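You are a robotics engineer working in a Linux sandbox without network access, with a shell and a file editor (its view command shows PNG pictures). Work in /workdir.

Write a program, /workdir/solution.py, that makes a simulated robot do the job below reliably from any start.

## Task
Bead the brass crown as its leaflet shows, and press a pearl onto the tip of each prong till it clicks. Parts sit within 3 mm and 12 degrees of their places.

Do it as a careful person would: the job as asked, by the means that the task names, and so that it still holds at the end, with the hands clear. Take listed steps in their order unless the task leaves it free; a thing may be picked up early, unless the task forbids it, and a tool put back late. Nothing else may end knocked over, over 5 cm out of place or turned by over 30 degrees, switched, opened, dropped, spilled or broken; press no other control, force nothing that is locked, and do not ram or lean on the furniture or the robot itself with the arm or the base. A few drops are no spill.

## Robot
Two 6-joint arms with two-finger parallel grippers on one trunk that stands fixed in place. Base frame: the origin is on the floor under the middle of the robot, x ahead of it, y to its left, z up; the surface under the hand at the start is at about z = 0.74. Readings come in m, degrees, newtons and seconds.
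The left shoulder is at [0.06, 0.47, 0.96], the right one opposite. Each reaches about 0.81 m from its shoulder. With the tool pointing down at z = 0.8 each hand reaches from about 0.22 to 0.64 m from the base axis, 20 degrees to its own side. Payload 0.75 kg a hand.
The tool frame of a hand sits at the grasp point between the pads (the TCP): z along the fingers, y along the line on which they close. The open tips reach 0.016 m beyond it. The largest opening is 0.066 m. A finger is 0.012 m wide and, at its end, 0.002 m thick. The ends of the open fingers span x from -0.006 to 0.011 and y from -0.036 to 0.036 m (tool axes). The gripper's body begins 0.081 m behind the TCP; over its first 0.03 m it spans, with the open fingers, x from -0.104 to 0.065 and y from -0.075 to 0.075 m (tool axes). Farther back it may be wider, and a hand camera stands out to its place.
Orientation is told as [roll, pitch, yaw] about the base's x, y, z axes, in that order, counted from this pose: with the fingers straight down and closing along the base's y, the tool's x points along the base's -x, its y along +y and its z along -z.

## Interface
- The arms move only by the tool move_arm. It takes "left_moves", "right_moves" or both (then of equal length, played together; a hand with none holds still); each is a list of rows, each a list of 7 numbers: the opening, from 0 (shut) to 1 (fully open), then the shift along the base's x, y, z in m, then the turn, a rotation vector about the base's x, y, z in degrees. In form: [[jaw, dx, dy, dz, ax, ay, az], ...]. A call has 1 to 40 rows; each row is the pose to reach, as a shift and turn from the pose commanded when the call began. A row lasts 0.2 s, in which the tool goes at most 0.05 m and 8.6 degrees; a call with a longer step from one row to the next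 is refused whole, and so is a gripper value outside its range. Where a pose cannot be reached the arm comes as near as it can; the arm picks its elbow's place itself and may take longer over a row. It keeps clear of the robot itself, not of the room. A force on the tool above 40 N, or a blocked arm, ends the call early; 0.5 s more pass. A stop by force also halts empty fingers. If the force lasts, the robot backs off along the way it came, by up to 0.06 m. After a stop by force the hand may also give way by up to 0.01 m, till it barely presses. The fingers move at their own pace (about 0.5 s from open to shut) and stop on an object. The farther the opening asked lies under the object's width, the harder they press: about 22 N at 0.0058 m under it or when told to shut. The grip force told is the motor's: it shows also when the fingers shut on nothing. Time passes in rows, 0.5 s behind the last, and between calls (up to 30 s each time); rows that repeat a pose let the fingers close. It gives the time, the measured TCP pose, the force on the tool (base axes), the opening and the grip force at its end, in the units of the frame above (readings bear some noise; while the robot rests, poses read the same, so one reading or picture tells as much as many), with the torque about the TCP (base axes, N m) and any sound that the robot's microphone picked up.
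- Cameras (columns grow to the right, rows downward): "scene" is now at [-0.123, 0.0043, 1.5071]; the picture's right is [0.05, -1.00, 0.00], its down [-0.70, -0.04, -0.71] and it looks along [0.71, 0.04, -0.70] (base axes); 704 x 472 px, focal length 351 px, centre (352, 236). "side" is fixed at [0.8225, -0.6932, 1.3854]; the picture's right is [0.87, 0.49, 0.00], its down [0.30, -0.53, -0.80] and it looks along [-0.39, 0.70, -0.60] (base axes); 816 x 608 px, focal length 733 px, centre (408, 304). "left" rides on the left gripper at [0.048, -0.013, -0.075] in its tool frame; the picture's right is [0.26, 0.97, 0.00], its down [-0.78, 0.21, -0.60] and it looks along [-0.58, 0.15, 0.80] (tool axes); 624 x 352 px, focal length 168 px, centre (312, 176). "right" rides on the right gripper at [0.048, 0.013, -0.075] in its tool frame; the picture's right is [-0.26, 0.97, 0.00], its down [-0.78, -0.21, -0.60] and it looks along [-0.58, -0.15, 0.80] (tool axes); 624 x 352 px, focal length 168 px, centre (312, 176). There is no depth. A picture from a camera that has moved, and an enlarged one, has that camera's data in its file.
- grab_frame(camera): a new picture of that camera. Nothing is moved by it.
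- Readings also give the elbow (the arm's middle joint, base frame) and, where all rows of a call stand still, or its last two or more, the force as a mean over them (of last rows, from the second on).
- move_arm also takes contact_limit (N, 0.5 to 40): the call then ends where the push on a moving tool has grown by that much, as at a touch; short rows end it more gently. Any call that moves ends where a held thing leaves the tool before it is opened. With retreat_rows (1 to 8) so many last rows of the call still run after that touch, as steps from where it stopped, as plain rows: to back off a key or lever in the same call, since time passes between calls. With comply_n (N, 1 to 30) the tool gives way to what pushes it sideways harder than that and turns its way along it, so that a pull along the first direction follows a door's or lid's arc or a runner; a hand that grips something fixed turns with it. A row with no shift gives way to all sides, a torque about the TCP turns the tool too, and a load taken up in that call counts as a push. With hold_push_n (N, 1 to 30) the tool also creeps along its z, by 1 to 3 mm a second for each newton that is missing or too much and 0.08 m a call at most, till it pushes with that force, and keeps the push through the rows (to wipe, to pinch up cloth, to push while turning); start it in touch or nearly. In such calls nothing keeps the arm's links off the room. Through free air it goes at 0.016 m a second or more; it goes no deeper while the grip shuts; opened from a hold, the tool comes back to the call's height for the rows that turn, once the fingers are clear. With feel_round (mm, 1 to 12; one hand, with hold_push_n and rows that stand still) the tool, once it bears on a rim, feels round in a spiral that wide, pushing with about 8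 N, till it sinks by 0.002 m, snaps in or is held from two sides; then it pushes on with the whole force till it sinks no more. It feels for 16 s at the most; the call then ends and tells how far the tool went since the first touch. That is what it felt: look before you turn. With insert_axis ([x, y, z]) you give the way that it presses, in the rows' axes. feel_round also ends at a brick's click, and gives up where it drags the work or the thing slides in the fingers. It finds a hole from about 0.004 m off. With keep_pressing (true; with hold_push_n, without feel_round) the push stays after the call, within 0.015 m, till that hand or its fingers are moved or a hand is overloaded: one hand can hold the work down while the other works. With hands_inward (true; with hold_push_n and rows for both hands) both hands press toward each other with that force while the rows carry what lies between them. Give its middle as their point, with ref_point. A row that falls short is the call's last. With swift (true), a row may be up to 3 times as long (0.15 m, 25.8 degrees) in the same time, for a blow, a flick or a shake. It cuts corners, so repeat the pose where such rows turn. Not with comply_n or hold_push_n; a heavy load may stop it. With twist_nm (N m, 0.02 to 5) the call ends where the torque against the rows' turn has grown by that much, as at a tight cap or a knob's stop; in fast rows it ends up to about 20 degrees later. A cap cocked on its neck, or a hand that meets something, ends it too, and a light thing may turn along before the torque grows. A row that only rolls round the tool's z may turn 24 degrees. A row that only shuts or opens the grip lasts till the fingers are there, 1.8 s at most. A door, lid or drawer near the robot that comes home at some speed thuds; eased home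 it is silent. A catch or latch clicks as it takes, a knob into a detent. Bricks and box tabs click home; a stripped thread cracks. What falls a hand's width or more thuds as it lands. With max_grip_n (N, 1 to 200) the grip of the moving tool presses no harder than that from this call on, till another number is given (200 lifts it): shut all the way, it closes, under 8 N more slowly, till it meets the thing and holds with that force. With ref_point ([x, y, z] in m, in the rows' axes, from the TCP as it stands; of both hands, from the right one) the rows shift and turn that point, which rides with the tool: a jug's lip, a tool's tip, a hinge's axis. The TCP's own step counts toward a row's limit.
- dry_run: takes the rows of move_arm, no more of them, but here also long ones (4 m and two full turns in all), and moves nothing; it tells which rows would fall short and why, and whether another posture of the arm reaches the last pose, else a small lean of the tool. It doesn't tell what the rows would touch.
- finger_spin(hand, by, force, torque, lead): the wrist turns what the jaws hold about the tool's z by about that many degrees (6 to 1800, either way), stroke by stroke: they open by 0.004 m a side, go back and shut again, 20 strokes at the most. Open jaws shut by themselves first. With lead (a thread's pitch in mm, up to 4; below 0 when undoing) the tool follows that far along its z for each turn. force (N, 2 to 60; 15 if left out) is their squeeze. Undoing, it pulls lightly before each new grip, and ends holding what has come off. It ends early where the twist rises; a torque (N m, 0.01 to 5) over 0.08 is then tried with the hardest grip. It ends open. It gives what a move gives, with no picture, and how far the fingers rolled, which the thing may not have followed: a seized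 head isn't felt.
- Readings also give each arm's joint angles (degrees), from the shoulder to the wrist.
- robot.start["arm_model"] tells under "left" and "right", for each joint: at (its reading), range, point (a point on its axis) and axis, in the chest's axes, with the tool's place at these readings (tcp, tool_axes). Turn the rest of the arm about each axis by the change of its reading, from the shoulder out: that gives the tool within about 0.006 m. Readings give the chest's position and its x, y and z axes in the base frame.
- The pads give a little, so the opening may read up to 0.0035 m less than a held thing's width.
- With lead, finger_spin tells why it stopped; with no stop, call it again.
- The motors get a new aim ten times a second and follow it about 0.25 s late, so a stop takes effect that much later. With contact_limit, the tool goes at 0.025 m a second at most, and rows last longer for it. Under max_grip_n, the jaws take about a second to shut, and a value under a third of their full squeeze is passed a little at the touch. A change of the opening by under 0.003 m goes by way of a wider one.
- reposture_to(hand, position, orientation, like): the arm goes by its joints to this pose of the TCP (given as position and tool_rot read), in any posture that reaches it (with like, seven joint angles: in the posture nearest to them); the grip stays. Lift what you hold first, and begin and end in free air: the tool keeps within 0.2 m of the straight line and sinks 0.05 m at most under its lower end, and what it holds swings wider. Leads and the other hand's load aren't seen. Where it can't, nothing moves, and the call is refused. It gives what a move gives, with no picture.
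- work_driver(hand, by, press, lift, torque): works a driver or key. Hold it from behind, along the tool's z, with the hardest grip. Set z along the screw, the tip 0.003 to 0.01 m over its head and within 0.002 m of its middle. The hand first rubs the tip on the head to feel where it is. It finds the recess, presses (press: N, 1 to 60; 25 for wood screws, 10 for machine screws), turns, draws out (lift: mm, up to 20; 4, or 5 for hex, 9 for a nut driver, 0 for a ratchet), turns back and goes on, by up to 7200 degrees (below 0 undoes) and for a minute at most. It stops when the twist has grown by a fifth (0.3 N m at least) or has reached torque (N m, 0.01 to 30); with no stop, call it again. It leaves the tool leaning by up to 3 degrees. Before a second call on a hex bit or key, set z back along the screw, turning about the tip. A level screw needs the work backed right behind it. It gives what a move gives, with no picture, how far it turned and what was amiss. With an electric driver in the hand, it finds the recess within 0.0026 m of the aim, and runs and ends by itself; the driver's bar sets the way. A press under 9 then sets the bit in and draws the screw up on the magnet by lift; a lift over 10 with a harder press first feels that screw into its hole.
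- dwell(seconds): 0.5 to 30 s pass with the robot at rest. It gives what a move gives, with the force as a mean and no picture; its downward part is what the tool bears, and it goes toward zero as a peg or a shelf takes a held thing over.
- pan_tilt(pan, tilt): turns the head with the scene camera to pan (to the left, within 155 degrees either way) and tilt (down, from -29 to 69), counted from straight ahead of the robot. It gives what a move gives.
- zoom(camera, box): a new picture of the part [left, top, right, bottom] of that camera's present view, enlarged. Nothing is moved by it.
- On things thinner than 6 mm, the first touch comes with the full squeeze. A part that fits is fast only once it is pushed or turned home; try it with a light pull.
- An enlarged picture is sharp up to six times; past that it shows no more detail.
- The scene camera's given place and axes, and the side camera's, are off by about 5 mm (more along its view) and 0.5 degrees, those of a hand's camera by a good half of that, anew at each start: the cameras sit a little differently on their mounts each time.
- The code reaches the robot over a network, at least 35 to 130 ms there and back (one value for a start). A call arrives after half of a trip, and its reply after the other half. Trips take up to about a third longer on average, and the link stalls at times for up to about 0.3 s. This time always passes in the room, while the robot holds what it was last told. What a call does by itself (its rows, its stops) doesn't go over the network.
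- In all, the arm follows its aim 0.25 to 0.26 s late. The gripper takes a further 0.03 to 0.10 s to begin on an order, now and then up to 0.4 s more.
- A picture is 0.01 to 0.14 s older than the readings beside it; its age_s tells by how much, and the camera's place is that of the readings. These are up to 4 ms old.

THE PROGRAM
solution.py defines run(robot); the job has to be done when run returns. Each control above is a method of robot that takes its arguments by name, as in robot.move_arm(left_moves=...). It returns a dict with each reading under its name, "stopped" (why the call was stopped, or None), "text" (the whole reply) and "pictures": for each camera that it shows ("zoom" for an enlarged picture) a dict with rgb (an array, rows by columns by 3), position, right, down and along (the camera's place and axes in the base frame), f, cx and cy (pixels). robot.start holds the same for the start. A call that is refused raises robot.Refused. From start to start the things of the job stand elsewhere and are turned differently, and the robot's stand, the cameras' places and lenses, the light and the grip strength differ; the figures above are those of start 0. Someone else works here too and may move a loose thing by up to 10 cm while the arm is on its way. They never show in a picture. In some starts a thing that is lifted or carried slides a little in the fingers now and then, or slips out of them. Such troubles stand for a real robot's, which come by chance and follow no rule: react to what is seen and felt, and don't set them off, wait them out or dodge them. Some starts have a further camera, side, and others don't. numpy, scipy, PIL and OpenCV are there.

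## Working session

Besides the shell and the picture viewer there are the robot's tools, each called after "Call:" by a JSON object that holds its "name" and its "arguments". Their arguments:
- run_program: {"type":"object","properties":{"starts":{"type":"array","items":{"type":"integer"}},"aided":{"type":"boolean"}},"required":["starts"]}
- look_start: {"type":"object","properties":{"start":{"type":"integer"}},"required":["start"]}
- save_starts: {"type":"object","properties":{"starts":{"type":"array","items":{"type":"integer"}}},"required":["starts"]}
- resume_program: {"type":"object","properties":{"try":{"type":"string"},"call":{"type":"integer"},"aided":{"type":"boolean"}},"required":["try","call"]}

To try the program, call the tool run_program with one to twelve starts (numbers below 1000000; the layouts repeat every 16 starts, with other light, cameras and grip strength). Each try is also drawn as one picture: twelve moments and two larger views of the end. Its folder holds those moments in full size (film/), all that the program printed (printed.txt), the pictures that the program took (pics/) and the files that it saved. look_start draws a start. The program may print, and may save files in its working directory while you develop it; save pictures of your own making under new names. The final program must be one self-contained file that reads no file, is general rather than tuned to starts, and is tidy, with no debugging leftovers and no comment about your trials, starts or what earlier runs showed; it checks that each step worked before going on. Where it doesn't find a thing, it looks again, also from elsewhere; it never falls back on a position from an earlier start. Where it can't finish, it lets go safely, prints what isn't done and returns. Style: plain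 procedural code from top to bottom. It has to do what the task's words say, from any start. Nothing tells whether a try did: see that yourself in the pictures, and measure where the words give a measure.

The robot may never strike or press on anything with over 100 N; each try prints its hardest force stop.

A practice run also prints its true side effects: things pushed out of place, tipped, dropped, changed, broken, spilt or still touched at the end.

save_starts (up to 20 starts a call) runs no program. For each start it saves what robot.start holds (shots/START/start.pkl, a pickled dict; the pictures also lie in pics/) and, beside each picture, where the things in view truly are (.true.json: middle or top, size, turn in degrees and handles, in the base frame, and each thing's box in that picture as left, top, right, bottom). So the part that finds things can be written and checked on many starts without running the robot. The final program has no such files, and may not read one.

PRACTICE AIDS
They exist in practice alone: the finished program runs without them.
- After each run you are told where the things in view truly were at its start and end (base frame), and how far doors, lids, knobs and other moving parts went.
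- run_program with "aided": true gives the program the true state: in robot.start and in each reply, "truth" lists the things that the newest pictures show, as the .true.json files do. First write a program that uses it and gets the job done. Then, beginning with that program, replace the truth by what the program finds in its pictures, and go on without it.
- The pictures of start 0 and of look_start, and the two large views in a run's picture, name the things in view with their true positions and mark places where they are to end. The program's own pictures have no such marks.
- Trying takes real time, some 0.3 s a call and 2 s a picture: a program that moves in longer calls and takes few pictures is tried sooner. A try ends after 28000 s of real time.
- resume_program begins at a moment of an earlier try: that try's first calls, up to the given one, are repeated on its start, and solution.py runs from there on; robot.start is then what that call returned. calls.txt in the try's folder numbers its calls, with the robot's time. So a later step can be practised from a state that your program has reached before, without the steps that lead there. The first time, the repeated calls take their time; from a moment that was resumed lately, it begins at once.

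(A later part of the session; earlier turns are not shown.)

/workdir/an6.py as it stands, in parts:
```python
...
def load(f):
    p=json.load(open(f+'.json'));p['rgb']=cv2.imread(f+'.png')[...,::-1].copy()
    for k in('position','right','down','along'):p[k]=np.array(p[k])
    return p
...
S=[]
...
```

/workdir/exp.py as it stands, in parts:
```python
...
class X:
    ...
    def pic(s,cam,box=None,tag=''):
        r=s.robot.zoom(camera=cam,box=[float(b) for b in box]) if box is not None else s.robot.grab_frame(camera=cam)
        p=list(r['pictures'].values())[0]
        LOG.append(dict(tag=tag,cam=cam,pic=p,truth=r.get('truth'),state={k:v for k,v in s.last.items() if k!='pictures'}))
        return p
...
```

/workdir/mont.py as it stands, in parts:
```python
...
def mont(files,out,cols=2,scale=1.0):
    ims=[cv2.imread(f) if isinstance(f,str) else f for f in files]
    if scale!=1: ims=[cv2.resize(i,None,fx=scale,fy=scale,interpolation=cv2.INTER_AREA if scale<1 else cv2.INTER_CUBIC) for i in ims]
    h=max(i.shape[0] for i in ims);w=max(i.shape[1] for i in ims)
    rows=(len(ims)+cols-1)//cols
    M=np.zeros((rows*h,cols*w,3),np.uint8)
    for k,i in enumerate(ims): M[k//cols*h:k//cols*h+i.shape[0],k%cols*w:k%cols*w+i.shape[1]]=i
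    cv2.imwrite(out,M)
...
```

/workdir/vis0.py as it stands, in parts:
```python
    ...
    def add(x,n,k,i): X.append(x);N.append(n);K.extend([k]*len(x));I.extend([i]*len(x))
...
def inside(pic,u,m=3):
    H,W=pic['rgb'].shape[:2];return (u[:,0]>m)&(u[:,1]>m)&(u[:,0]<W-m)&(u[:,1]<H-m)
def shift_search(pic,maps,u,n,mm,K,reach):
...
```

```bash
cd /workdir; cat vis0.py; echo ------; cat an6.py; echo ------; cat an7.py; echo -----; cat src/p0_head.py; cat mont.py; cat plot.py; ls runs runs/*
```

```text
import cv2,numpy as np
from scipy.optimize import least_squares
from scipy.spatial.transform import Rotation
UP=np.array([0,0,1.])
CR=dict(R=.076,phi=27.,l3=.0225,l2=.0225,l1=.0265,l0=.0525,rp=.0014,Ri=.0745,Ro=.0775,zt=-.005,Rg=.0772,zg=-.0155,rg=.0021,g0=0.,rc=.0065,taper=.0015)
def unit(v): return v/np.linalg.norm(v,axis=-1,keepdims=True)
def pixel(pic,C): return C[...,:2]/C[...,2:]*pic['f']+[pic['cx'],pic['cy']]
def sample(img,uv):
    uv=(uv-0.5).astype(np.float32)
    return cv2.remap(img,uv[...,0],uv[...,1],cv2.INTER_LINEAR,borderMode=cv2.BORDER_REPLICATE)
def soft(x,lo,hi): return np.clip((x-lo)/(hi-lo),0,1)
def colour_maps(pic):
    hsv=cv2.cvtColor(cv2.GaussianBlur(pic['rgb'].astype(np.float32)/255,(0,0),0.7),cv2.COLOR_RGB2HSV)
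    h,s,v=cv2.split(hsv)
    def hue(mid,half,edge): return soft(-np.abs((h-mid+180)%360-180),-half-edge,-half)
    return dict(brass=np.maximum(hue(49,13,6)*soft(s+soft(v,.9,1)*.25,.27,.42),soft(v,.96,.99)*hue(55,15,10)),red=hue(356,12,8)*soft(s,.38,.55),green=hue(142,26,14)*soft(s,.3,.45),white=soft(-s,-.36,-.2)*soft(v,.3,.45))
def outline(eye,C=CR):
    X=[];N=[];K=[];I=[]
    def add(x,n,k,i): X.append(x);N.append(n);K.extend([k]*len(x));I.extend([i]*len(x))
    t=np.arange(12)*np.pi/6
    for g in range(-36,36):
        a=np.pi+np.radians(5*g+C['g0']);o=np.array([np.cos(a),np.sin(a),0]);c=o*C['Rg']+UP*C['zg'];v=unit(eye-c)
        if v@o<0.35: continue
        e1=unit(np.cross(v,UP));d=np.outer(np.cos(t),e1)+np.outer(np.sin(t),np.cross(v,e1))
        h=(C['Ro']-C['Rg'])/C['rg'];do=d@o
        rim=unit(d-np.outer(do,o))*np.sqrt(max(1-h*h,.05))+h*o
        add(c+C['rg']*np.where((do>h)[:,None],d,rim),d,['red','white','green','white'][g%4],'gem')
    a=np.radians(np.arange(0,360,2.5));o=np.c_[np.cos(a),np.sin(a),0*a]
    cups=np.pi+np.radians(C['phi'])*np.arange(-3,4)
    free=np.abs(a[:,None]-cups).min(1)>0.13
    face=(unit((eye-o*C['R'])[:,:2])*o[:,:2]).sum(1)
    m=free&(face>.3);add(o[m]*C['Ri']+UP*C['zt'],-o[m]+UP*.01,'brass','in')
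    m=free&(face<-.15);add(o[m]*C['Ro']+UP*C['zt'],o[m]+UP*.01,'brass','out')
    for k,b in enumerate(cups):
        c=np.array([np.cos(b),np.sin(b),0])*C['R'];L=C['l%d'%abs(k-3)];s=unit(np.cross(eye-c,UP))
        z=np.linspace(.007,L-.003,9 if k!=3 else 20)
        for sg in(1,-1): add(c+np.outer(z,UP)+sg*s*C['rp'],np.tile(sg*s,(len(z),1)),'brass','prong')
        add(np.tile(c+L*UP,(2,1)),np.tile(UP,(2,1)),'brass','tip')
        f=np.cross(s,UP);f=f*np.sign(f@(c-eye));w=np.radians([-70,-55,-40,40,55,70]);d=np.outer(np.cos(w),f)+np.outer(np.sin(w),s)
        add(c+d*C['rc'],d,'brass','cup')
    X=np.vstack(X);N=np.vstack(N);K=np.array(K);I=np.array(I)
    flat=np.isin(I,['in','out','cup']);T=np.cross(N,np.where(flat[:,None],UP,unit(eye-X)))
    return X,N,unit(T),K,I
def project(pic,R,t,X,N,T):
    C=X@R.T+t;u=pixel(pic,C);d=pixel(pic,C+1e-4*T@R.T)-u;n=unit(d[:,::-1]*[1,-1])
    n*=np.sign((n*(pixel(pic,C+1e-4*N@R.T)-u)).sum(1))[:,None]
    return u,n,pic['f']/C[:,2]*1e-3
def inside(pic,u,m=3):
    H,W=pic['rgb'].shape[:2];return (u[:,0]>m)&(u[:,1]>m)&(u[:,0]<W-m)&(u[:,1]<H-m)
def shift_search(pic,maps,u,n,mm,K,reach):
    step=max(1,int(np.median(mm)*.6));g=np.arange(-(reach//step),reach//step+1)*step
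    G=np.stack(np.meshgrid(g,g),-1).reshape(-1,1,2);S=np.zeros(len(G))
    for k in set(K):
        m=(K==k)&inside(pic,u,-reach)
        if not m.any(): continue
        M=cv2.GaussianBlur(maps[k],(0,0),step*.8);M[[0,-1]]=0;M[:,[0,-1]]=0;d=n[m]*mm[m,None]*1.0
        S+=(sample(M,u[m]-d+G)-sample(M,u[m]+d+G)).sum(1)
    return G[S.argmax(),0],S.max()
def find_edges(pic,maps,u,n,mm,K,reach):
    s=np.arange(-reach-4,reach+4.01,.5);P=u[:,None]+n[:,None]*s[:,None]
    img=cv2.GaussianBlur(pic['rgb'].astype(np.float32),(0,0),.7)
    c=sample(img,P);m=np.zeros(P.shape[:2],np.float32)
    for k in set(K): m[K==k]=sample(maps[k],P[K==k])
    grad=np.linalg.norm(c[:,9:-7]-c[:,7:-9],axis=2)
    drop=(m[:,2:-14]+m[:,4:-12]-m[:,12:-4]-m[:,14:-2])/2
    s=s[8:-8];score=grad*soft(drop,.15,.6)*np.exp(-.5*(s/(reach+1))**2)
    i=np.clip(score.argmax(1),2,len(s)-3);r=np.arange(len(u))[:,None];win=i[:,None]+np.arange(-2,3)
    i=np.clip(win[r[:,0],grad[r,win].argmax(1)],1,len(s)-2);r=r[:,0]
    a,b,c=grad[r,i-1],grad[r,i],grad[r,i+1]
    off=s[i]+.5*np.clip(.5*(a-c)/np.minimum(a-2*b+c,-1e-6),-1,1)
    ok=(score.max(1)>4)&(b>=a)&(b>=c)&inside(pic,u+n*off[:,None])
    return u+n*off[:,None],ok
def fit_crown(pic,R,t,reach_mm=10,C=CR):
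    maps=colour_maps(pic)
    X,N,T,K,I=outline(-t@R,C);u,n,mm=project(pic,R,t,X,N,T)
    sh,sc=shift_search(pic,maps,u,n,mm,K,int(reach_mm*np.median(mm)))
    t=t+np.r_[sh/np.median(mm)*1e-3,0]
    for reach in(2.5,1.8,1.2,.8,.6):
        X,N,T,K,I=outline(-t@R,C);u,n,mm=project(pic,R,t,X,N,T)
        e,ok=find_edges(pic,maps,u,n,mm,K,max(2,round(reach*np.median(mm))))
        def res(x): return np.r_[((pixel(pic,X[ok]@(Rotation.from_rotvec(x[:3]).as_matrix()@R).T+t+x[3:])-e[ok])*n[ok]).sum(1),x[:3]*30,x[3:]*100]
        s=least_squares(res,np.zeros(6),loss='cauchy',f_scale=max(.4,reach*np.median(mm)*.2),x_scale=[1,1,1,.1,.1,.1])
        R=Rotation.from_rotvec(s.x[:3]).as_matrix()@R;t=t+s.x[3:]
    return R,t,dict(e=e,ok=ok,n=n,r=s.fun[:-6],I=I,K=K,u=u,X=X,eye=None)
def camR(p):
    u,s,v=np.linalg.svd(np.array([p['right'],p['down'],p['along']]).T); return u@v
def draw(pic,d):
    im=cv2.resize(pic['rgb'][...,::-1],None,fx=2,fy=2,interpolation=cv2.INTER_CUBIC)
    for p in d['u']:
        if np.abs(p).max()<5000: cv2.circle(im,tuple((p*2).astype(int)),1,(255,0,0),-1)
    for p,r in zip(d['e'][d['ok']],d['r']): cv2.circle(im,tuple((p*2).astype(int)),1,(255,0,255) if abs(r)<1 else (0,0,0),-1)
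    return im
------
from vis0 import *
import pickle,json
from kin import Rz
from mont import mont
np.set_printoptions(suppress=True,precision=4,linewidth=200)
def load(f):
    p=json.load(open(f+'.json'));p['rgb']=cv2.imread(f+'.png')[...,::-1].copy()
    for k in('position','right','down','along'):p[k]=np.array(p[k])
    return p
CR.update(Ri=.0745,Ro=.0775,zt=-.004,Rg=.0765,zg=-.015,rg=.0022,rc=.006)
def head(p):
    Rc=camR(p);maps=colour_maps(p);best=None
    for yaw in range(-20,21,4):
        R=Rc.T@Rz(np.radians(yaw));t=(np.array([.57,0,.78])-p['position'])@Rc
        X,N,T,K,I=outline(-t@R);u,n,mm=project(p,R,t,X,N,T)
        sh,sc=shift_search(p,maps,u,n,mm,K,int(70*np.median(mm)))
        if best is None or sc>best[0]: best=(sc,R,t+np.r_[sh/p['f']*t[2],0])
    R,t,d=fit_crown(p,*best[1:],4);d=Rc@t
    Rw=Rc@R;return p['position']+d*(.78-p['position'][2])/d[2],np.arctan2(Rw[1,0],Rw[0,0])
S=[]
for st in(0,1,6,13):
    L=pickle.load(open(f'runs/005_start{st}/log.pkl','rb'))
    tl=[e['pic'] for e in L if 'pic' in e and e['tag']=='tile'][1]
    c,yaw=head(tl);print(st,c,np.degrees(yaw))
    P=[tl]+[e['pic'] for e in L if 'pic' in e and e['tag']=='crown']
    if st==0: P+=[load('runs/002_start0/pics/%03d_zoom'%k) for k in(8,11,12)]+[load('runs/003_start0/pics/%03d_zoom'%k) for k in(9,15,43,77,133,148)]
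    for p in P:
        Rc=camR(p);R,t,d=fit_crown(p,Rc.T@Rz(yaw),(c-p['position'])@Rc,16)
        good=(np.abs(d['r'])<1).sum();print('  ',p['position']+Rc@t-c,Rotation.from_matrix(Rc@R@Rz(-yaw)).as_rotvec(degrees=True),d['ok'].sum(),good)
        if good>130: S.append([p,R,t])
pickle.dump(S,open('ba.pkl','wb'))
------
from vis0 import *
import pickle
S=pickle.load(open('ba.pkl','rb'))
CR.update(Ri=.0745,Ro=.0775,zt=-.004,Rg=.0765,zg=-.015,rg=.0022,rc=.006)
keys=[k for k in CR if k not in('R','taper')]
for s in S: s.append(colour_maps(s[0]))
for it,reach in enumerate((2,2,1.5,1.5,1.2,1,1,.8,.8,.6,.6,.6)):
    H=np.zeros((len(keys),)*2);g=np.zeros(len(keys));keep=[];al=[]
    for s in S:
        p,R,t,maps=s;eye=-t@R
        X,N,T,K,I=outline(eye);u,n,mm=project(p,R,t,X,N,T);e,ok=find_edges(p,maps,u,n,mm,K,max(2,round(reach*np.median(mm))))
        f=lambda X,R,t:((pixel(p,X[ok]@R.T+t)-e[ok])*n[ok]).sum(1)
        r=f(X,R,t);A=[];B=[]
        for k in keys:
            C=dict(CR);C[k]+=1e-9 if abs(C[k])<1 and k!='g0' else 1e-7;A.append((f(outline(eye,C)[0],R,t)-r)/(C[k]-CR[k]))
        for j in range(6):
            x=np.zeros(6);x[j]=1e-7;B.append((f(X,Rotation.from_rotvec(x[:3]).as_matrix()@R,t+x[3:])-r)/1e-7)
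        w=1/np.sqrt(1+(r/max(.5,reach*np.median(mm)*.25))**2);A=np.array(A).T*w[:,None];B=np.array(B).T*w[:,None];rw=r*w
        Bi=np.linalg.pinv(B);A2=A-B@(Bi@A);H+=A2.T@A2;g+=A2.T@rw;keep.append((Bi,A,rw));al.append(np.abs(r))
    d=-np.linalg.solve(H,g)
    for k,v in zip(keys,d): CR[k]+=v
    for s,(Bi,A,rw) in zip(S,keep):
        x=-Bi@(rw+A@d);s[1]=Rotation.from_rotvec(x[:3]).as_matrix()@s[1];s[2]=s[2]+x[3:]
    print(np.median(np.concatenate(al)).round(3),sum(map(len,al)),{k:round(float(v*(1000 if k not in('phi','g0') else 1)),2) for k,v in CR.items()})
print([round(float(np.median(a)),2) for a in al])
pickle.dump((CR,[s[:3] for s in S]),open('ba2.pkl','wb'))
-----
"""Thread the crown's beads onto its prongs and press a pearl onto each tip."""
import itertools

import cv2
import numpy as np
from scipy.optimize import least_squares
from scipy.spatial.transform import Rotation

import sys,cv2,numpy as np
def mont(files,out,cols=2,scale=1.0):
    ims=[cv2.imread(f) if isinstance(f,str) else f for f in files]
    if scale!=1: ims=[cv2.resize(i,None,fx=scale,fy=scale,interpolation=cv2.INTER_AREA if scale<1 else cv2.INTER_CUBIC) for i in ims]
    h=max(i.shape[0] for i in ims);w=max(i.shape[1] for i in ims)
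    rows=(len(ims)+cols-1)//cols
    M=np.zeros((rows*h,cols*w,3),np.uint8)
    for k,i in enumerate(ims): M[k//cols*h:k//cols*h+i.shape[0],k%cols*w:k%cols*w+i.shape[1]]=i
    cv2.imwrite(out,M)
if __name__=='__main__':
    mont(sys.argv[4:],sys.argv[1],int(sys.argv[2]),float(sys.argv[3]))
import cv2,numpy as np
COL=[(200,0,0),(0,0,220),(0,150,0),(150,0,150),(0,150,150),(0,0,0)]
def panel(series,title='',W=1100,H=190,line=True):
    im=np.full((H,W,3),255,np.uint8)
    S=[(np.arange(len(s)),np.array(s)) if not isinstance(s,tuple) else (np.array(s[0]),np.array(s[1])) for s in series]
    x0=min(x.min() for x,y in S);x1=max(x.max() for x,y in S);y0=min(y.min() for x,y in S);y1=max(y.max() for x,y in S)+1e-9
    f=lambda x,y:(int(60+(x-x0)/(x1-x0+1e-9)*(W-70)),int(H-18-(y-y0)/(y1-y0)*(H-30)))
    for t in np.linspace(y0,y1,5):
        cv2.line(im,f(x0,t),f(x1,t),(220,220,220));cv2.putText(im,f'{t:.2f}',(2,f(x0,t)[1]+4),0,0.4,(0,0,0))
    for t in np.linspace(x0,x1,9): cv2.putText(im,f'{t:.1f}',(f(t,y0)[0]-15,H-3),0,0.4,(0,0,0))
    for k,(x,y) in enumerate(S):
        pts=[f(a,b) for a,b in zip(x,y)]
        if line: cv2.polylines(im,[np.array(pts)],False,COL[k%6],1,cv2.LINE_AA)
        for p in pts: cv2.circle(im,p,2,COL[k%6],-1)
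    cv2.putText(im,title,(70,14),0,0.5,(0,0,0))
    return im
runs:
002_start0
003_start0
004_start0
005_start0
005_start1
005_start13
005_start6
006_start0
006_start2
006_start3
006_start5
007_start0
007_start3
007_start5

runs/002_start0:
calls.txt
film
film.png
pics
printed.txt
solution.py

runs/003_start0:
calls.txt
film
film.png
log.pkl
pics
printed.txt
solution.py

runs/004_start0:
calls.txt
film
film.png
log.pkl
pics
printed.txt
solution.py

runs/005_start0:
calls.txt
film
film.png
log.pkl
pics
printed.txt
solution.py

runs/005_start1:
calls.txt
film
film.png
log.pkl
pics
printed.txt
solution.py

runs/005_start13:
calls.txt
film
film.png
log.pkl
pics
printed.txt
solution.py

runs/005_start6:
calls.txt
film
film.png
log.pkl
pics
printed.txt
solution.py

runs/006_start0:
calls.txt
film
film.png
log.pkl
pics
printed.txt
solution.py

runs/006_start2:
calls.txt
film
film.png
log.pkl
pics
printed.txt
solution.py

runs/006_start3:
calls.txt
film
film.png
log.pkl
pics
printed.txt
solution.py

runs/006_start5:
calls.txt
film
film.png
log.pkl
pics
printed.txt
solution.py

runs/007_start0:
calls.txt
film
film.png
log.pkl
pics
printed.txt
solution.py

runs/007_start3:
calls.txt
film
film.png
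log.pkl
pics
printed.txt
solution.py

runs/007_start5:
calls.txt
film
film.png
log.pkl
pics
printed.txt
solution.py
```

View /workdir/start0/pics/000_scene.png

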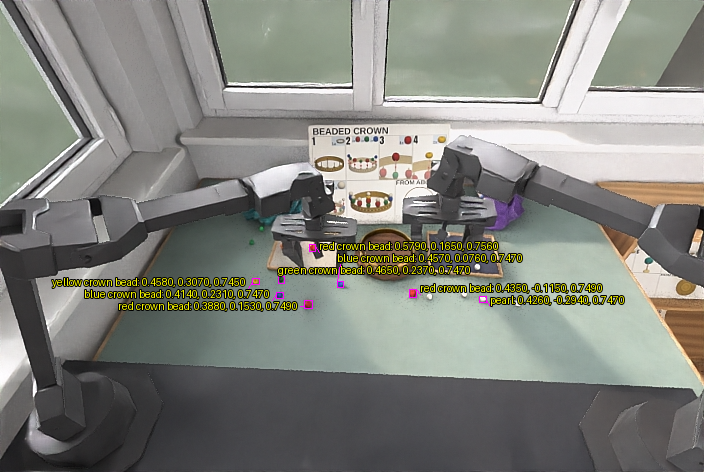

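```bash
cd /workdir; ls runs/002_start0/pics | grep png; ls runs/003_start0/pics | grep png | tr '\n' ' '; python3 -c "
import pickle
L=pickle.load(open('runs/005_start0/log.pkl','rb'))
for e in L:
    if 'pic' in e: print(e['tag'],e['cam'],e['pic']['rgb'].shape,round(e['pic']['f'],1),e['pic']['position'])
"
```

```text
000_left.png
000_right.png
000_scene.png
000_side.png
002_scene.png
003_zoom.png
004_zoom.png
005_zoom.png
006_zoom.png
007_zoom.png
008_zoom.png
009_zoom.png
010_zoom.png
011_zoom.png
012_zoom.png
000_left.png 000_right.png 000_scene.png 000_side.png 008_left.png 009_zoom.png 015_zoom.png 020_zoom.png 026_zoom.png 032_zoom.png 037_zoom.png 043_zoom.png 048_zoom.png 054_zoom.png 060_zoom.png 065_zoom.png 071_zoom.png 077_zoom.png 082_zoom.png 088_zoom.png 093_zoom.png 099_zoom.png 105_zoom.png 110_zoom.png 116_zoom.png 122_zoom.png 127_zoom.png 133_zoom.png 139_zoom.png 144_zoom.png 147_left.png 148_zoom.png 150_left.png 151_zoom.png 152_scene.png 153_side.png 154_zoom.png  scene (472, 704, 3) 351.1 [-1.2590e-01 -1.0000e-04  1.5022e+00]
tile scene (472, 704, 3) 1852.7 [-1.2590e-01 -1.0000e-04  1.5022e+00]
tile scene (472, 704, 3) 1851.3 [-1.2590e-01 -1.0000e-04  1.5022e+00]
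tile scene (472, 704, 3) 1852.7 [-1.2590e-01 -1.0000e-04  1.5022e+00]
full left (352, 624, 3) 167.8 [0.2261 0.3402 0.9362]
full left (352, 624, 3) 167.8 [0.3619 0.3642 0.8922]
full left (352, 624, 3) 167.8 [0.4643 0.3186 0.892 ]
full left (352, 624, 3) 167.8 [0.3269 0.2451 0.8888]
full left (352, 624, 3) 167.8 [0.2436 0.1685 0.8931]
full left (352, 624, 3) 167.8 [0.2992 0.0219 0.9088]
full left (352, 624, 3) 167.8 [0.3025 0.1427 1.004 ]
full left (352, 624, 3) 167.8 [0.3601 0.1457 0.9321]
crown left (352, 624, 3) 436.2 [0.3601 0.1457 0.932 ]
full left (352, 624, 3) 167.8 [0.4261 0.1647 0.924 ]
crown left (352, 624, 3) 436.2 [0.4261 0.1647 0.9239]
full left (352, 624, 3) 167.8 [0.4489 0.1089 0.9285]
crown left (352, 624, 3) 436.2 [0.4491 0.1088 0.9286]
full left (352, 624, 3) 167.8 [0.4034 0.0734 0.9157]
crown left (352, 624, 3) 436.2 [0.4034 0.0734 0.9157]
full right (352, 624, 3) 167.8 [ 0.2212 -0.3393  0.9351]
full right (352, 624, 3) 167.8 [ 0.3593 -0.364   0.8922]
full right (352, 624, 3) 167.8 [ 0.4612 -0.3178  0.8912]
full right (352, 624, 3) 167.8 [ 0.324  -0.2442  0.8891]
full right (352, 624, 3) 167.8 [ 0.2398 -0.1682  0.8925]
full right (352, 624, 3) 167.8 [ 0.2959 -0.0221  0.9078]
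full right (352, 624, 3) 167.8 [ 0.2988 -0.1429  1.004 ]
full right (352, 624, 3) 167.8 [ 0.3563 -0.1458  0.9328]
crown right (352, 624, 3) 436.2 [ 0.3564 -0.1457  0.9327]
full right (352, 624, 3) 167.8 [ 0.4219 -0.1647  0.9236]
crown right (352, 624, 3) 436.2 [ 0.4218 -0.1647  0.9236]
full right (352, 624, 3) 167.8 [ 0.4435 -0.1097  0.9284]
crown right (352, 624, 3) 436.2 [ 0.4435 -0.1096  0.9284]
full right (352, 624, 3) 167.8 [ 0.4015 -0.0745  0.919 ]
crown right (352, 624, 3) 436.2 [ 0.4015 -0.0745  0.919 ]
```

```bash
cd /workdir; python3 mont.py pics/m.png 2 1.0 runs/002_start0/pics/008_zoom.png runs/002_start0/pics/011_zoom.png runs/002_start0/pics/012_zoom.png runs/003_start0/pics/009_zoom.png runs/003_start0/pics/043_zoom.png runs/003_start0/pics/133_zoom.png; cat runs/002_start0/calls.txt | head -30
```

```text
1 2.3 s move_arm
2 2.4 s grab_frame
3 2.5 s zoom
4 2.6 s zoom
5 2.7 s zoom
6 2.9 s zoom
7 3.0 s zoom
8 3.1 s zoom
9 3.2 s zoom
10 3.4 s zoom
11 3.5 s zoom
12 3.6 s zoom
```

View /workdir/pics/m.png

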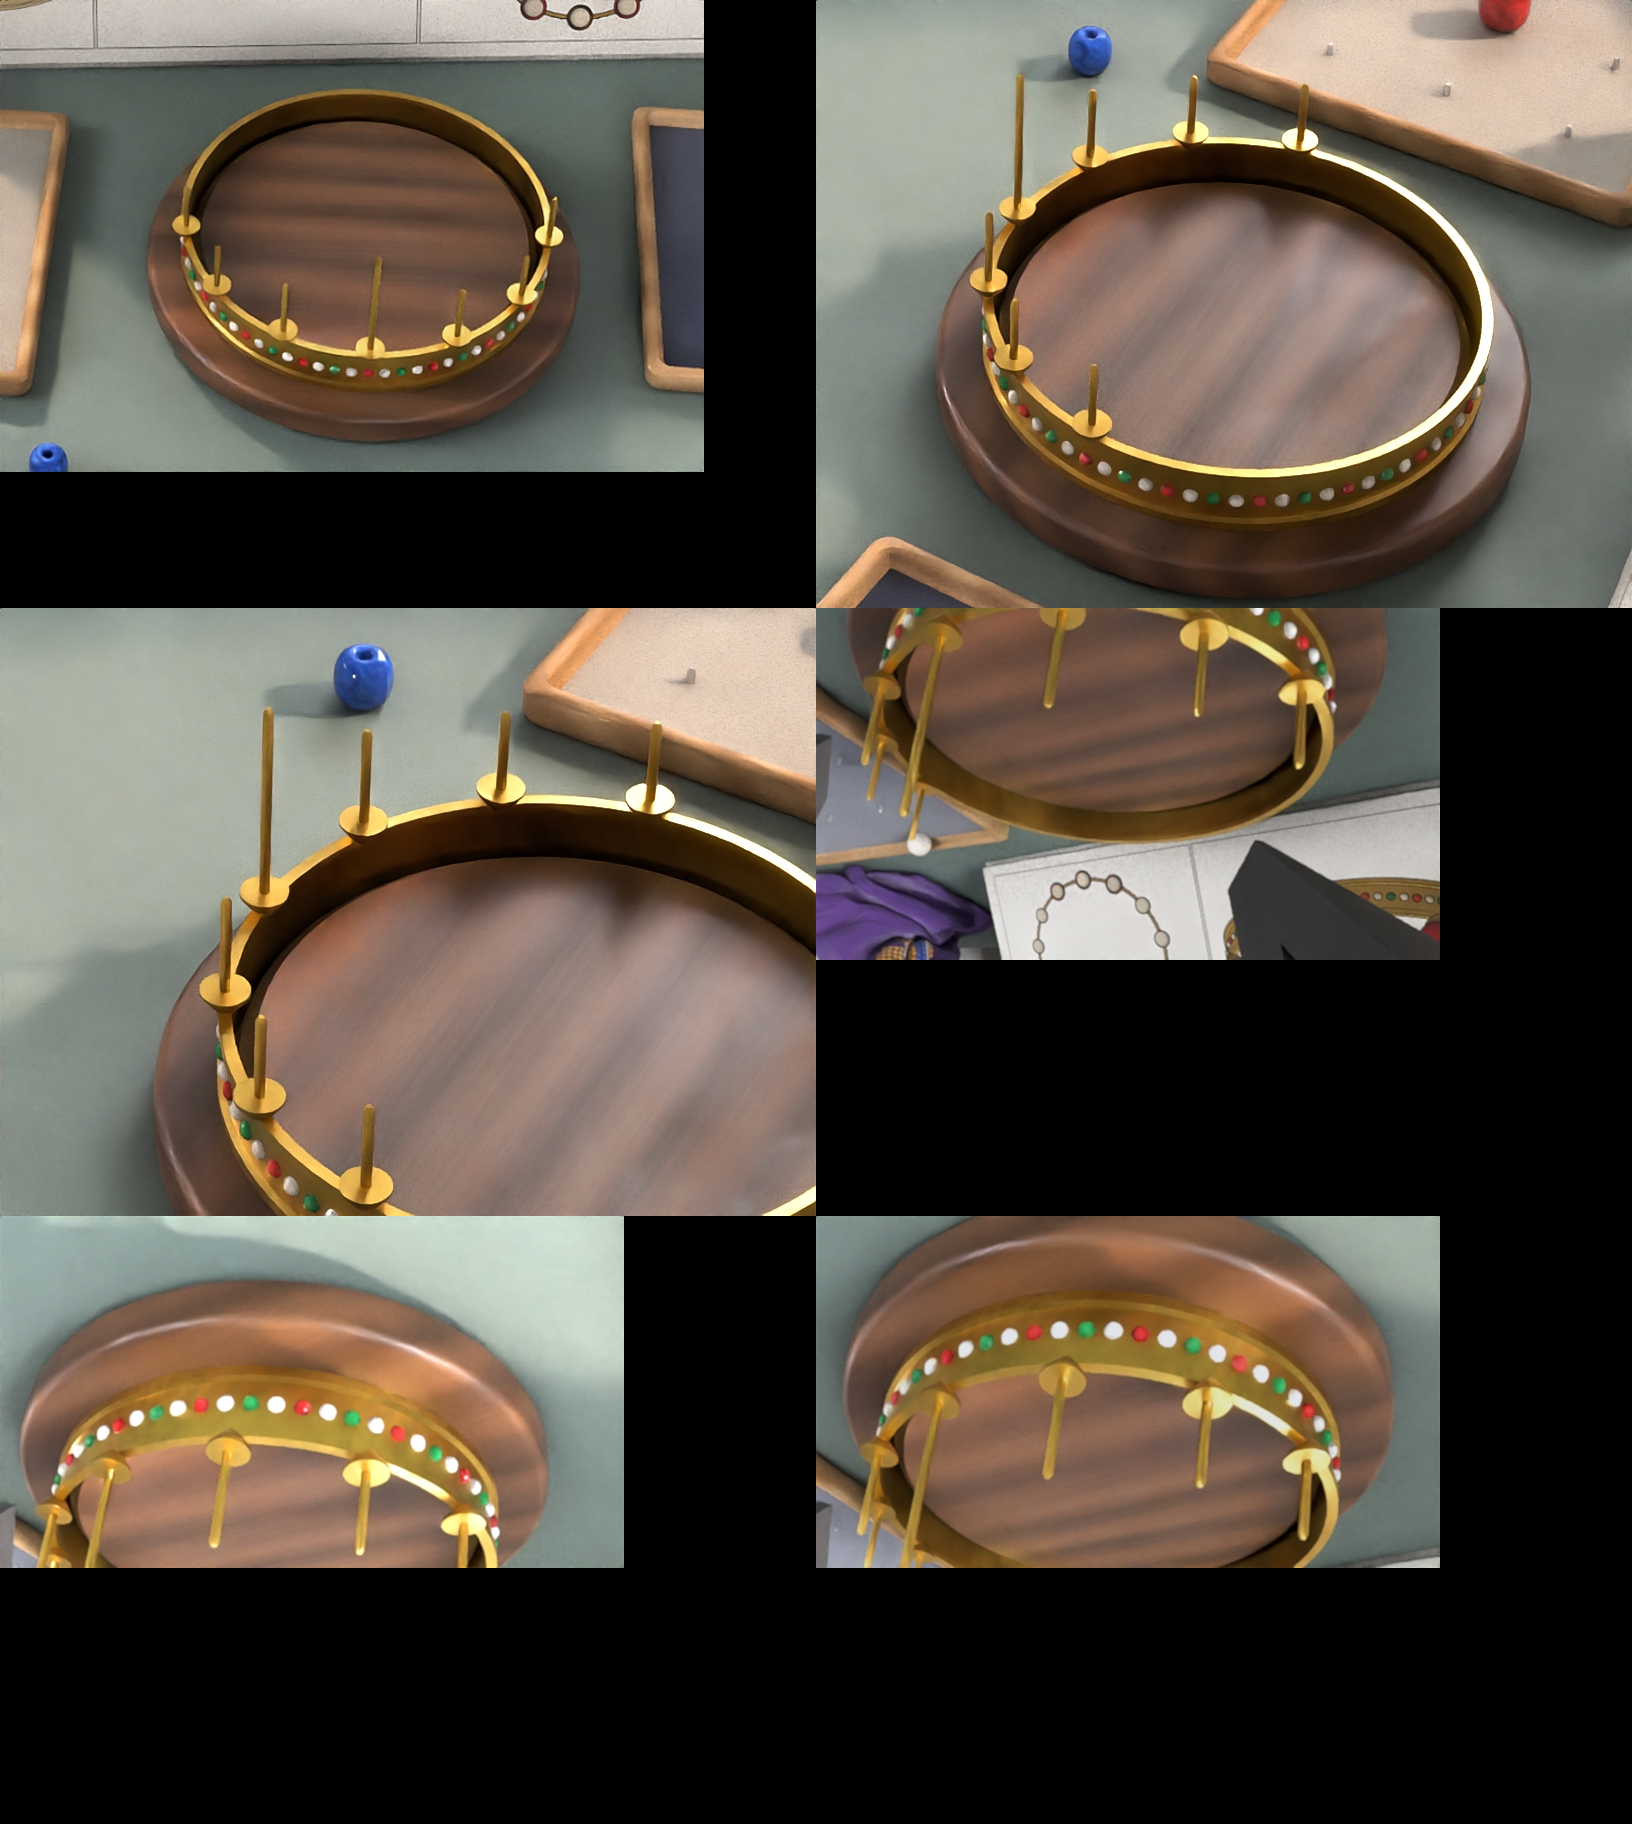

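```bash
cd /workdir; python3 - <<'E'
import re
s=open('vis0.py').read()
old=s[s.index('def shift_search'):s.index('def find_edges')]
new='''def shift_search(pic,maps,u,n,mm,K,reach):
    step=max(1,int(round(np.median(mm)*.6)));r=reach//step
    H,W=pic['rgb'].shape[:2];h,w=H//step,W//step;S=np.zeros((2*r+1,2*r+1),np.float32)
    for k in set(K):
        m=(K==k)&inside(pic,u,-reach+12*np.median(mm)*0)
        if not m.any(): continue
        M=cv2.resize(maps[k][:h*step,:w*step],(w,h),interpolation=cv2.INTER_AREA)
        M=np.pad(cv2.GaussianBlur(M,(0,0),.7),2*r+4);d=n[m]*mm[m,None]
        T=np.zeros((h+2*r+8,w+2*r+8),np.float32)
        for sg in(1,-1):
            v=np.floor((u[m]-sg*d)/step).astype(int)+r+4
            np.add.at(T,(np.clip(v[:,1],0,T.shape[0]-1),np.clip(v[:,0],0,T.shape[1]-1)),sg)
        S+=cv2.matchTemplate(M,T,cv2.TM_CCORR)
    j,i=np.unravel_index(S.argmax(),S.shape)
    return (np.array([i,j])-r)*step,S.max()
'''
open('vis0.py','w').write(s.replace(old,new))
E
time python3 an6.py
```

```text
0 [ 0.5771 -0.0597  0.78  ] 0.035981261331365144
   [-0.0087  0.0007  0.0089] [-0.5492  0.0675  0.0026] 500 397
   [ 0.0045  0.0164 -0.0054] [-0.2165 -0.2162  1.7849] 177 154
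   [-0.0006  0.0125 -0.0022] [0.1033 1.5013 1.3579] 345 264
   [-0.0006  0.0138 -0.002 ] [0.3619 1.485  1.6661] 359 264
   [-0.0013  0.0151 -0.0035] [0.4199 1.3023 1.5748] 384 293
   [ 0.0181 -0.0099 -0.0059] [ 0.8723 -0.3273 -0.7578] 25 21
   [-0.0076  0.0116  0.0112] [-0.1594 -2.1075  1.4293] 297 246
   [0.0026 0.0132 0.0062] [ 1.8422 -0.2248  8.9805] 64 61
   [-0.0053  0.016   0.0115] [ 0.269  -1.6709  2.0983] 245 192
   [-0.0079 -0.0002  0.0084] [-0.5066  0.0189 -0.1259] 465 344
   [-0.0087  0.0096 -0.0008] [ 0.2019 -0.2971 -0.0043] 472 342
   [-0.0078  0.0076  0.0008] [ 0.2468 -0.0793  0.0184] 251 189
   [-0.0012  0.0157 -0.0032] [0.3254 1.392  1.8501] 226 184
   [-0.0005  0.0149 -0.0033] [0.2064 0.9886 1.5292] 293 209
   [-0.0001  0.0152 -0.0009] [-1.007  -0.7878  1.6609] 238 177
   [-0.0006  0.0151 -0.002 ] [-0.5699  0.2099  1.6073] 288 217
   [-0.0005  0.0149 -0.0021] [-0.5807  0.116   1.5715] 270 186
   [-0.0012  0.0158 -0.0038] [0.4576 1.3461 1.7532] 200 157
1 [ 0.5773 -0.044   0.78  ] 0.2678700020066496
   [ 0.0011 -0.0001 -0.0012] [ 0.0903 -0.1501  0.0056] 496 387
   [-0.0111 -0.0034 -0.0069] [ 0.8535  0.5641 -2.8995] 255 220
   [-0.0079  0.0049 -0.0097] [ 2.1549  0.6254 -1.3904] 348 269
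   [-0.0091  0.0046 -0.0053] [ 1.7489  0.9289 -2.0484] 302 226
   [-0.0066  0.0033 -0.0038] [ 2.1191  0.5551 -2.5081] 388 279
   [-0.003  -0.0036  0.0049] [ 3.1776 -1.5144 -3.1588] 278 236
   [-0.0038  0.      0.0082] [ 2.6213  0.032  -2.6017] 276 228
   [-0.0065  0.0008  0.0048] [ 2.6558 -0.0198 -2.7171] 180 149
   [-0.0082  0.0002  0.0011] [ 2.7925  0.0862 -2.483 ] 197 146
6 [ 0.5624 -0.0372  0.78  ] 0.1792802008481108
   [ 0.0095 -0.0005 -0.0099] [0.2459 0.2164 0.0021] 492 406
   [ 0.0143 -0.0156 -0.0096] [-0.3486  1.684   0.374 ] 204 196
   [ 0.0143 -0.0157 -0.0018] [-2.2367 -0.0839  0.8852] 320 236
   [ 0.0118 -0.015  -0.0016] [-2.5866 -0.3014  0.8019] 306 241
   [-0.0052 -0.0108  0.0097] [-1.5726  2.2435 -2.6848] 119 83
   [ 0.0135 -0.0084  0.0013] [ 1.8351  0.0856 -1.3882] 300 249
   [ 0.0152 -0.012   0.0061] [ 1.6303  0.1297 -1.3955] 271 241
   [ 0.0023 -0.0094  0.009 ] [-0.0433 -1.3841  0.8086] 63 61
   [ 0.0129 -0.0091  0.0021] [ 1.5816  0.7751 -0.6561] 236 181
13 [ 0.5732 -0.0579  0.78  ] -0.7466776529344823
   [ 0.0044 -0.0004 -0.0046] [ 0.0965  0.054  -0.0073] 482 400
   [-0.0052 -0.0019  0.0011] [ 1.2501 -2.3709 -1.7027] 160 150
   [-0.0127 -0.0006 -0.002 ] [ 2.0054 -2.4601 -0.7547] 337 245
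   [-0.0083  0.0034 -0.0007] [ 1.8447 -2.7128 -0.8455] 346 268
   [-0.0079  0.0014  0.0026] [ 1.2839 -2.7304 -0.9429] 392 304
   [-0.0016  0.011   0.0035] [ 1.9692 -1.5942  1.167 ] 277 236
   [-0.001   0.008   0.0033] [ 0.522  -0.0709  0.5573] 245 220
   [-0.0019  0.0091  0.0029] [0.5896 0.1945 0.9251] 155 143
   [-0.0007  0.0097  0.0017] [0.5614 0.1311 1.0877] 227 190
real	0m30.356s
user	0m27.464s
sys	0m2.785s
```

```bash
cd /workdir; time python3 an7.py
```

```text
0.644 14507 {'R': 76.0, 'phi': 27.0, 'l3': 22.56, 'l2': 22.59, 'l1': 26.54, 'l0': 52.65, 'rp': 1.23, 'Ri': 75.1, 'Ro': 76.77, 'zt': -3.31, 'Rg': 76.08, 'zg': -15.0, 'rg': 2.1, 'g0': -0.01, 'rc': 5.75, 'taper': 1.5}
0.461 14705 {'R': 76.0, 'phi': 27.01, 'l3': 22.68, 'l2': 22.71, 'l1': 26.66, 'l0': 52.77, 'rp': 1.2, 'Ri': 75.22, 'Ro': 76.49, 'zt': -3.09, 'Rg': 75.9, 'zg': -14.93, 'rg': 2.15, 'g0': -0.0, 'rc': 5.75, 'taper': 1.5}
0.415 14629 {'R': 76.0, 'phi': 27.01, 'l3': 22.71, 'l2': 22.76, 'l1': 26.74, 'l0': 52.86, 'rp': 1.19, 'Ri': 75.27, 'Ro': 76.37, 'zt': -3.0, 'Rg': 75.86, 'zg': -14.92, 'rg': 2.16, 'g0': 0.0, 'rc': 5.75, 'taper': 1.5}
0.401 14653 {'R': 76.0, 'phi': 27.01, 'l3': 22.75, 'l2': 22.78, 'l1': 26.76, 'l0': 52.82, 'rp': 1.19, 'Ri': 75.31, 'Ro': 76.31, 'zt': -2.96, 'Rg': 75.83, 'zg': -14.93, 'rg': 2.16, 'g0': 0.01, 'rc': 5.75, 'taper': 1.5}
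0.389 14500 {'R': 76.0, 'phi': 27.01, 'l3': 22.79, 'l2': 22.82, 'l1': 26.78, 'l0': 52.83, 'rp': 1.19, 'Ri': 75.32, 'Ro': 76.28, 'zt': -2.93, 'Rg': 75.83, 'zg': -14.93, 'rg': 2.16, 'g0': 0.01, 'rc': 5.75, 'taper': 1.5}
0.37 14297 {'R': 76.0, 'phi': 27.01, 'l3': 22.81, 'l2': 22.86, 'l1': 26.8, 'l0': 52.85, 'rp': 1.2, 'Ri': 75.34, 'Ro': 76.26, 'zt': -2.92, 'Rg': 75.84, 'zg': -14.93, 'rg': 2.16, 'g0': 0.01, 'rc': 5.75, 'taper': 1.5}
0.369 14268 {'R': 76.0, 'phi': 27.01, 'l3': 22.81, 'l2': 22.88, 'l1': 26.81, 'l0': 52.85, 'rp': 1.2, 'Ri': 75.35, 'Ro': 76.25, 'zt': -2.9, 'Rg': 75.84, 'zg': -14.94, 'rg': 2.16, 'g0': 0.01, 'rc': 5.75, 'taper': 1.5}
0.357 14110 {'R': 76.0, 'phi': 27.01, 'l3': 22.83, 'l2': 22.88, 'l1': 26.82, 'l0': 52.85, 'rp': 1.2, 'Ri': 75.36, 'Ro': 76.24, 'zt': -2.9, 'Rg': 75.85, 'zg': -14.94, 'rg': 2.16, 'g0': 0.01, 'rc': 5.75, 'taper': 1.5}
0.353 14107 {'R': 76.0, 'phi': 27.01, 'l3': 22.81, 'l2': 22.9, 'l1': 26.83, 'l0': 52.86, 'rp': 1.21, 'Ri': 75.36, 'Ro': 76.24, 'zt': -2.9, 'Rg': 75.85, 'zg': -14.94, 'rg': 2.16, 'g0': 0.01, 'rc': 5.75, 'taper': 1.5}
0.349 14007 {'R': 76.0, 'phi': 27.0, 'l3': 22.84, 'l2': 22.91, 'l1': 26.83, 'l0': 52.85, 'rp': 1.21, 'Ri': 75.36, 'Ro': 76.24, 'zt': -2.9, 'Rg': 75.86, 'zg': -14.95, 'rg': 2.15, 'g0': 0.01, 'rc': 5.75, 'taper': 1.5}
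0.346 14004 {'R': 76.0, 'phi': 27.0, 'l3': 22.85, 'l2': 22.92, 'l1': 26.83, 'l0': 52.85, 'rp': 1.21, 'Ri': 75.36, 'Ro': 76.23, 'zt': -2.9, 'Rg': 75.86, 'zg': -14.94, 'rg': 2.15, 'g0': 0.02, 'rc': 5.75, 'taper': 1.5}
0.345 14019 {'R': 76.0, 'phi': 27.0, 'l3': 22.87, 'l2': 22.93, 'l1': 26.84, 'l0': 52.84, 'rp': 1.21, 'Ri': 75.36, 'Ro': 76.23, 'zt': -2.9, 'Rg': 75.86, 'zg': -14.94, 'rg': 2.15, 'g0': 0.02, 'rc': 5.75, 'taper': 1.5}
[0.31, 0.3, 0.36, 0.34, 0.38, 0.32, 0.34, 0.32, 0.34, 0.27, 0.39, 0.37, 0.44, 0.43, 0.48, 0.35, 0.34, 0.34, 0.32, 0.34, 0.32, 0.32, 0.34, 0.3, 0.34, 0.36, 0.3, 0.35, 0.33, 0.33, 0.34, 0.31, 0.36, 0.36, 0.39, 0.33, 0.34, 0.38, 0.31, 0.26, 0.3]
real	1m1.772s
user	1m1.284s
sys	0m0.668s
```

```bash
cd /workdir; python3 - <<'E'
import pickle,cv2
from mont import mont
ims=[]
for st in (0,2,3,5):
    L=pickle.load(open(f'runs/006_start{st}/log.pkl','rb'))
    for e in L:
        if 'pic' in e:
            print(st,e['tag'],e['cam'],e['pic']['rgb'].shape,round(e['pic']['f'],1),e['state'][e['cam']+'_finger_gap'] if e['cam']!='scene' else '',e['pic']['position'])
            if e['tag']=='fingers' and st in(0,3): ims.append(e['pic']['rgb'][...,::-1].copy())
mont(ims[:8],'pics/m.png',2)
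E
cat shots/0/pics/000_scene.true.json | head -c 1200
```

```text
0 fingers left (352, 624, 3) 654.3 0.0661 [0.2598 0.2293 1.0277]
0 fingers left (352, 624, 3) 1006.6 0.0261 [0.2599 0.2291 1.0278]
0 shape scene (472, 704, 3) 1235.7  [-1.2330e-01  1.0000e-04  1.5065e+00]
0 shape scene (472, 704, 3) 1235.7  [-1.2330e-01  1.0000e-04  1.5065e+00]
0 fingers right (352, 624, 3) 654.3 0.0659 [ 0.2558 -0.2304  1.0277]
0 fingers right (352, 624, 3) 1006.6 0.0262 [ 0.2564 -0.23    1.0274]
2 fingers left (352, 624, 3) 654.3 0.066 [0.2569 0.2312 1.0266]
2 fingers left (352, 624, 3) 1006.6 0.0263 [0.2571 0.2308 1.0269]
2 shape scene (472, 704, 3) 1211.6  [-0.1232 -0.      1.5065]
2 shape scene (472, 704, 3) 1211.6  [-1.2320e-01  1.0000e-04  1.5065e+00]
2 fingers right (352, 624, 3) 654.3 0.0658 [ 0.2566 -0.2307  1.0289]
2 fingers right (352, 624, 3) 1006.6 0.026 [ 0.2567 -0.2307  1.029 ]
3 fingers left (352, 624, 3) 654.3 0.0659 [0.257  0.2338 1.0258]
3 fingers left (352, 624, 3) 1006.6 0.0261 [0.2572 0.2337 1.0259]
3 shape scene (472, 704, 3) 1214.4  [-0.1232 -0.      1.5065]
3 shape scene (472, 704, 3) 1214.4  [-0.1232 -0.      1.5065]
3 fingers right (352, 624, 3) 654.3 0.0658 [ 0.254  -0.229   1.0261]
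3 fingers right (352, 624, 3) 1006.6 0.0261 [ 0.2542 -0.2287  1.0263]
5 fingers left (352, 624, 3) 654.3 0.0658 [0.2577 0.2301 1.0265]
5 fingers left (352, 624, 3) 1006.6 0.026 [0.2582 0.2295 1.0274]
5 shape scene (472, 704, 3) 926.8  [-0.1232 -0.      1.5064]
5 shape scene (472, 704, 3) 926.8  [-0.1232 -0.      1.5064]
5 fingers right (352, 624, 3) 654.3 0.066 [ 0.2551 -0.2272  1.0282]
5 fingers right (352, 624, 3) 1006.6 0.0259 [ 0.2553 -0.2272  1.0281]
{"time_s": 0.0, "things": [{"name": "blue crown bead", "centre": [0.414, 0.231, 0.747], "size": [0.016, 0.015, 0.015], "yaw": -51.0, "tilt": 0, "foot_top_z": [0.74, 0.755], "box": [276, 292, 283, 298]}, {"name": "green crown bead", "centre": [0.465, 0.237, 0.747], "size": [0.016, 0.015, 0.015], "yaw": 153.0, "tilt": 0, "foot_top_z": [0.74, 0.755], "box": [278, 276, 284, 283]}, {"name": "red crown bead", "centre": [0.388, 0.153, 0.749], "size": [0.019, 0.018, 0.019], "yaw": 123.0, "tilt": 0, "foot_top_z": [0.74, 0.759], "box": [304, 300, 312, 308]}, {"name": "green crown bead", "centre": [0.602, 0.353, 0.747], "size": [0.016, 0.015, 0.015], "yaw": 108.0, "tilt": 0, "foot_top_z": [0.74, 0.755]}, {"name": "red crown bead", "centre": [0.435, -0.115, 0.749], "size": [0.019, 0.018, 0.019], "yaw": -16.0, "tilt": 0, "foot_top_z": [0.74, 0.759], "box": [409, 289, 416, 297]}, {"name": "yellow crown bead", "centre": [0.458, 0.307, 0.745], "size": [0.017, 0.016, 0.011], "yaw": -120.0, "tilt": 0, "foot_top_z": [0.74, 0.751], "box": [252, 278, 259, 284]}, {"name": "red crown bead", "centre": [0.579, 0.165, 0.756], "size": [0.019, 0.018, 0.019], "yaw": 46.0, "tilt": 0, "foot_top_z": [0.746, 0.765
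```

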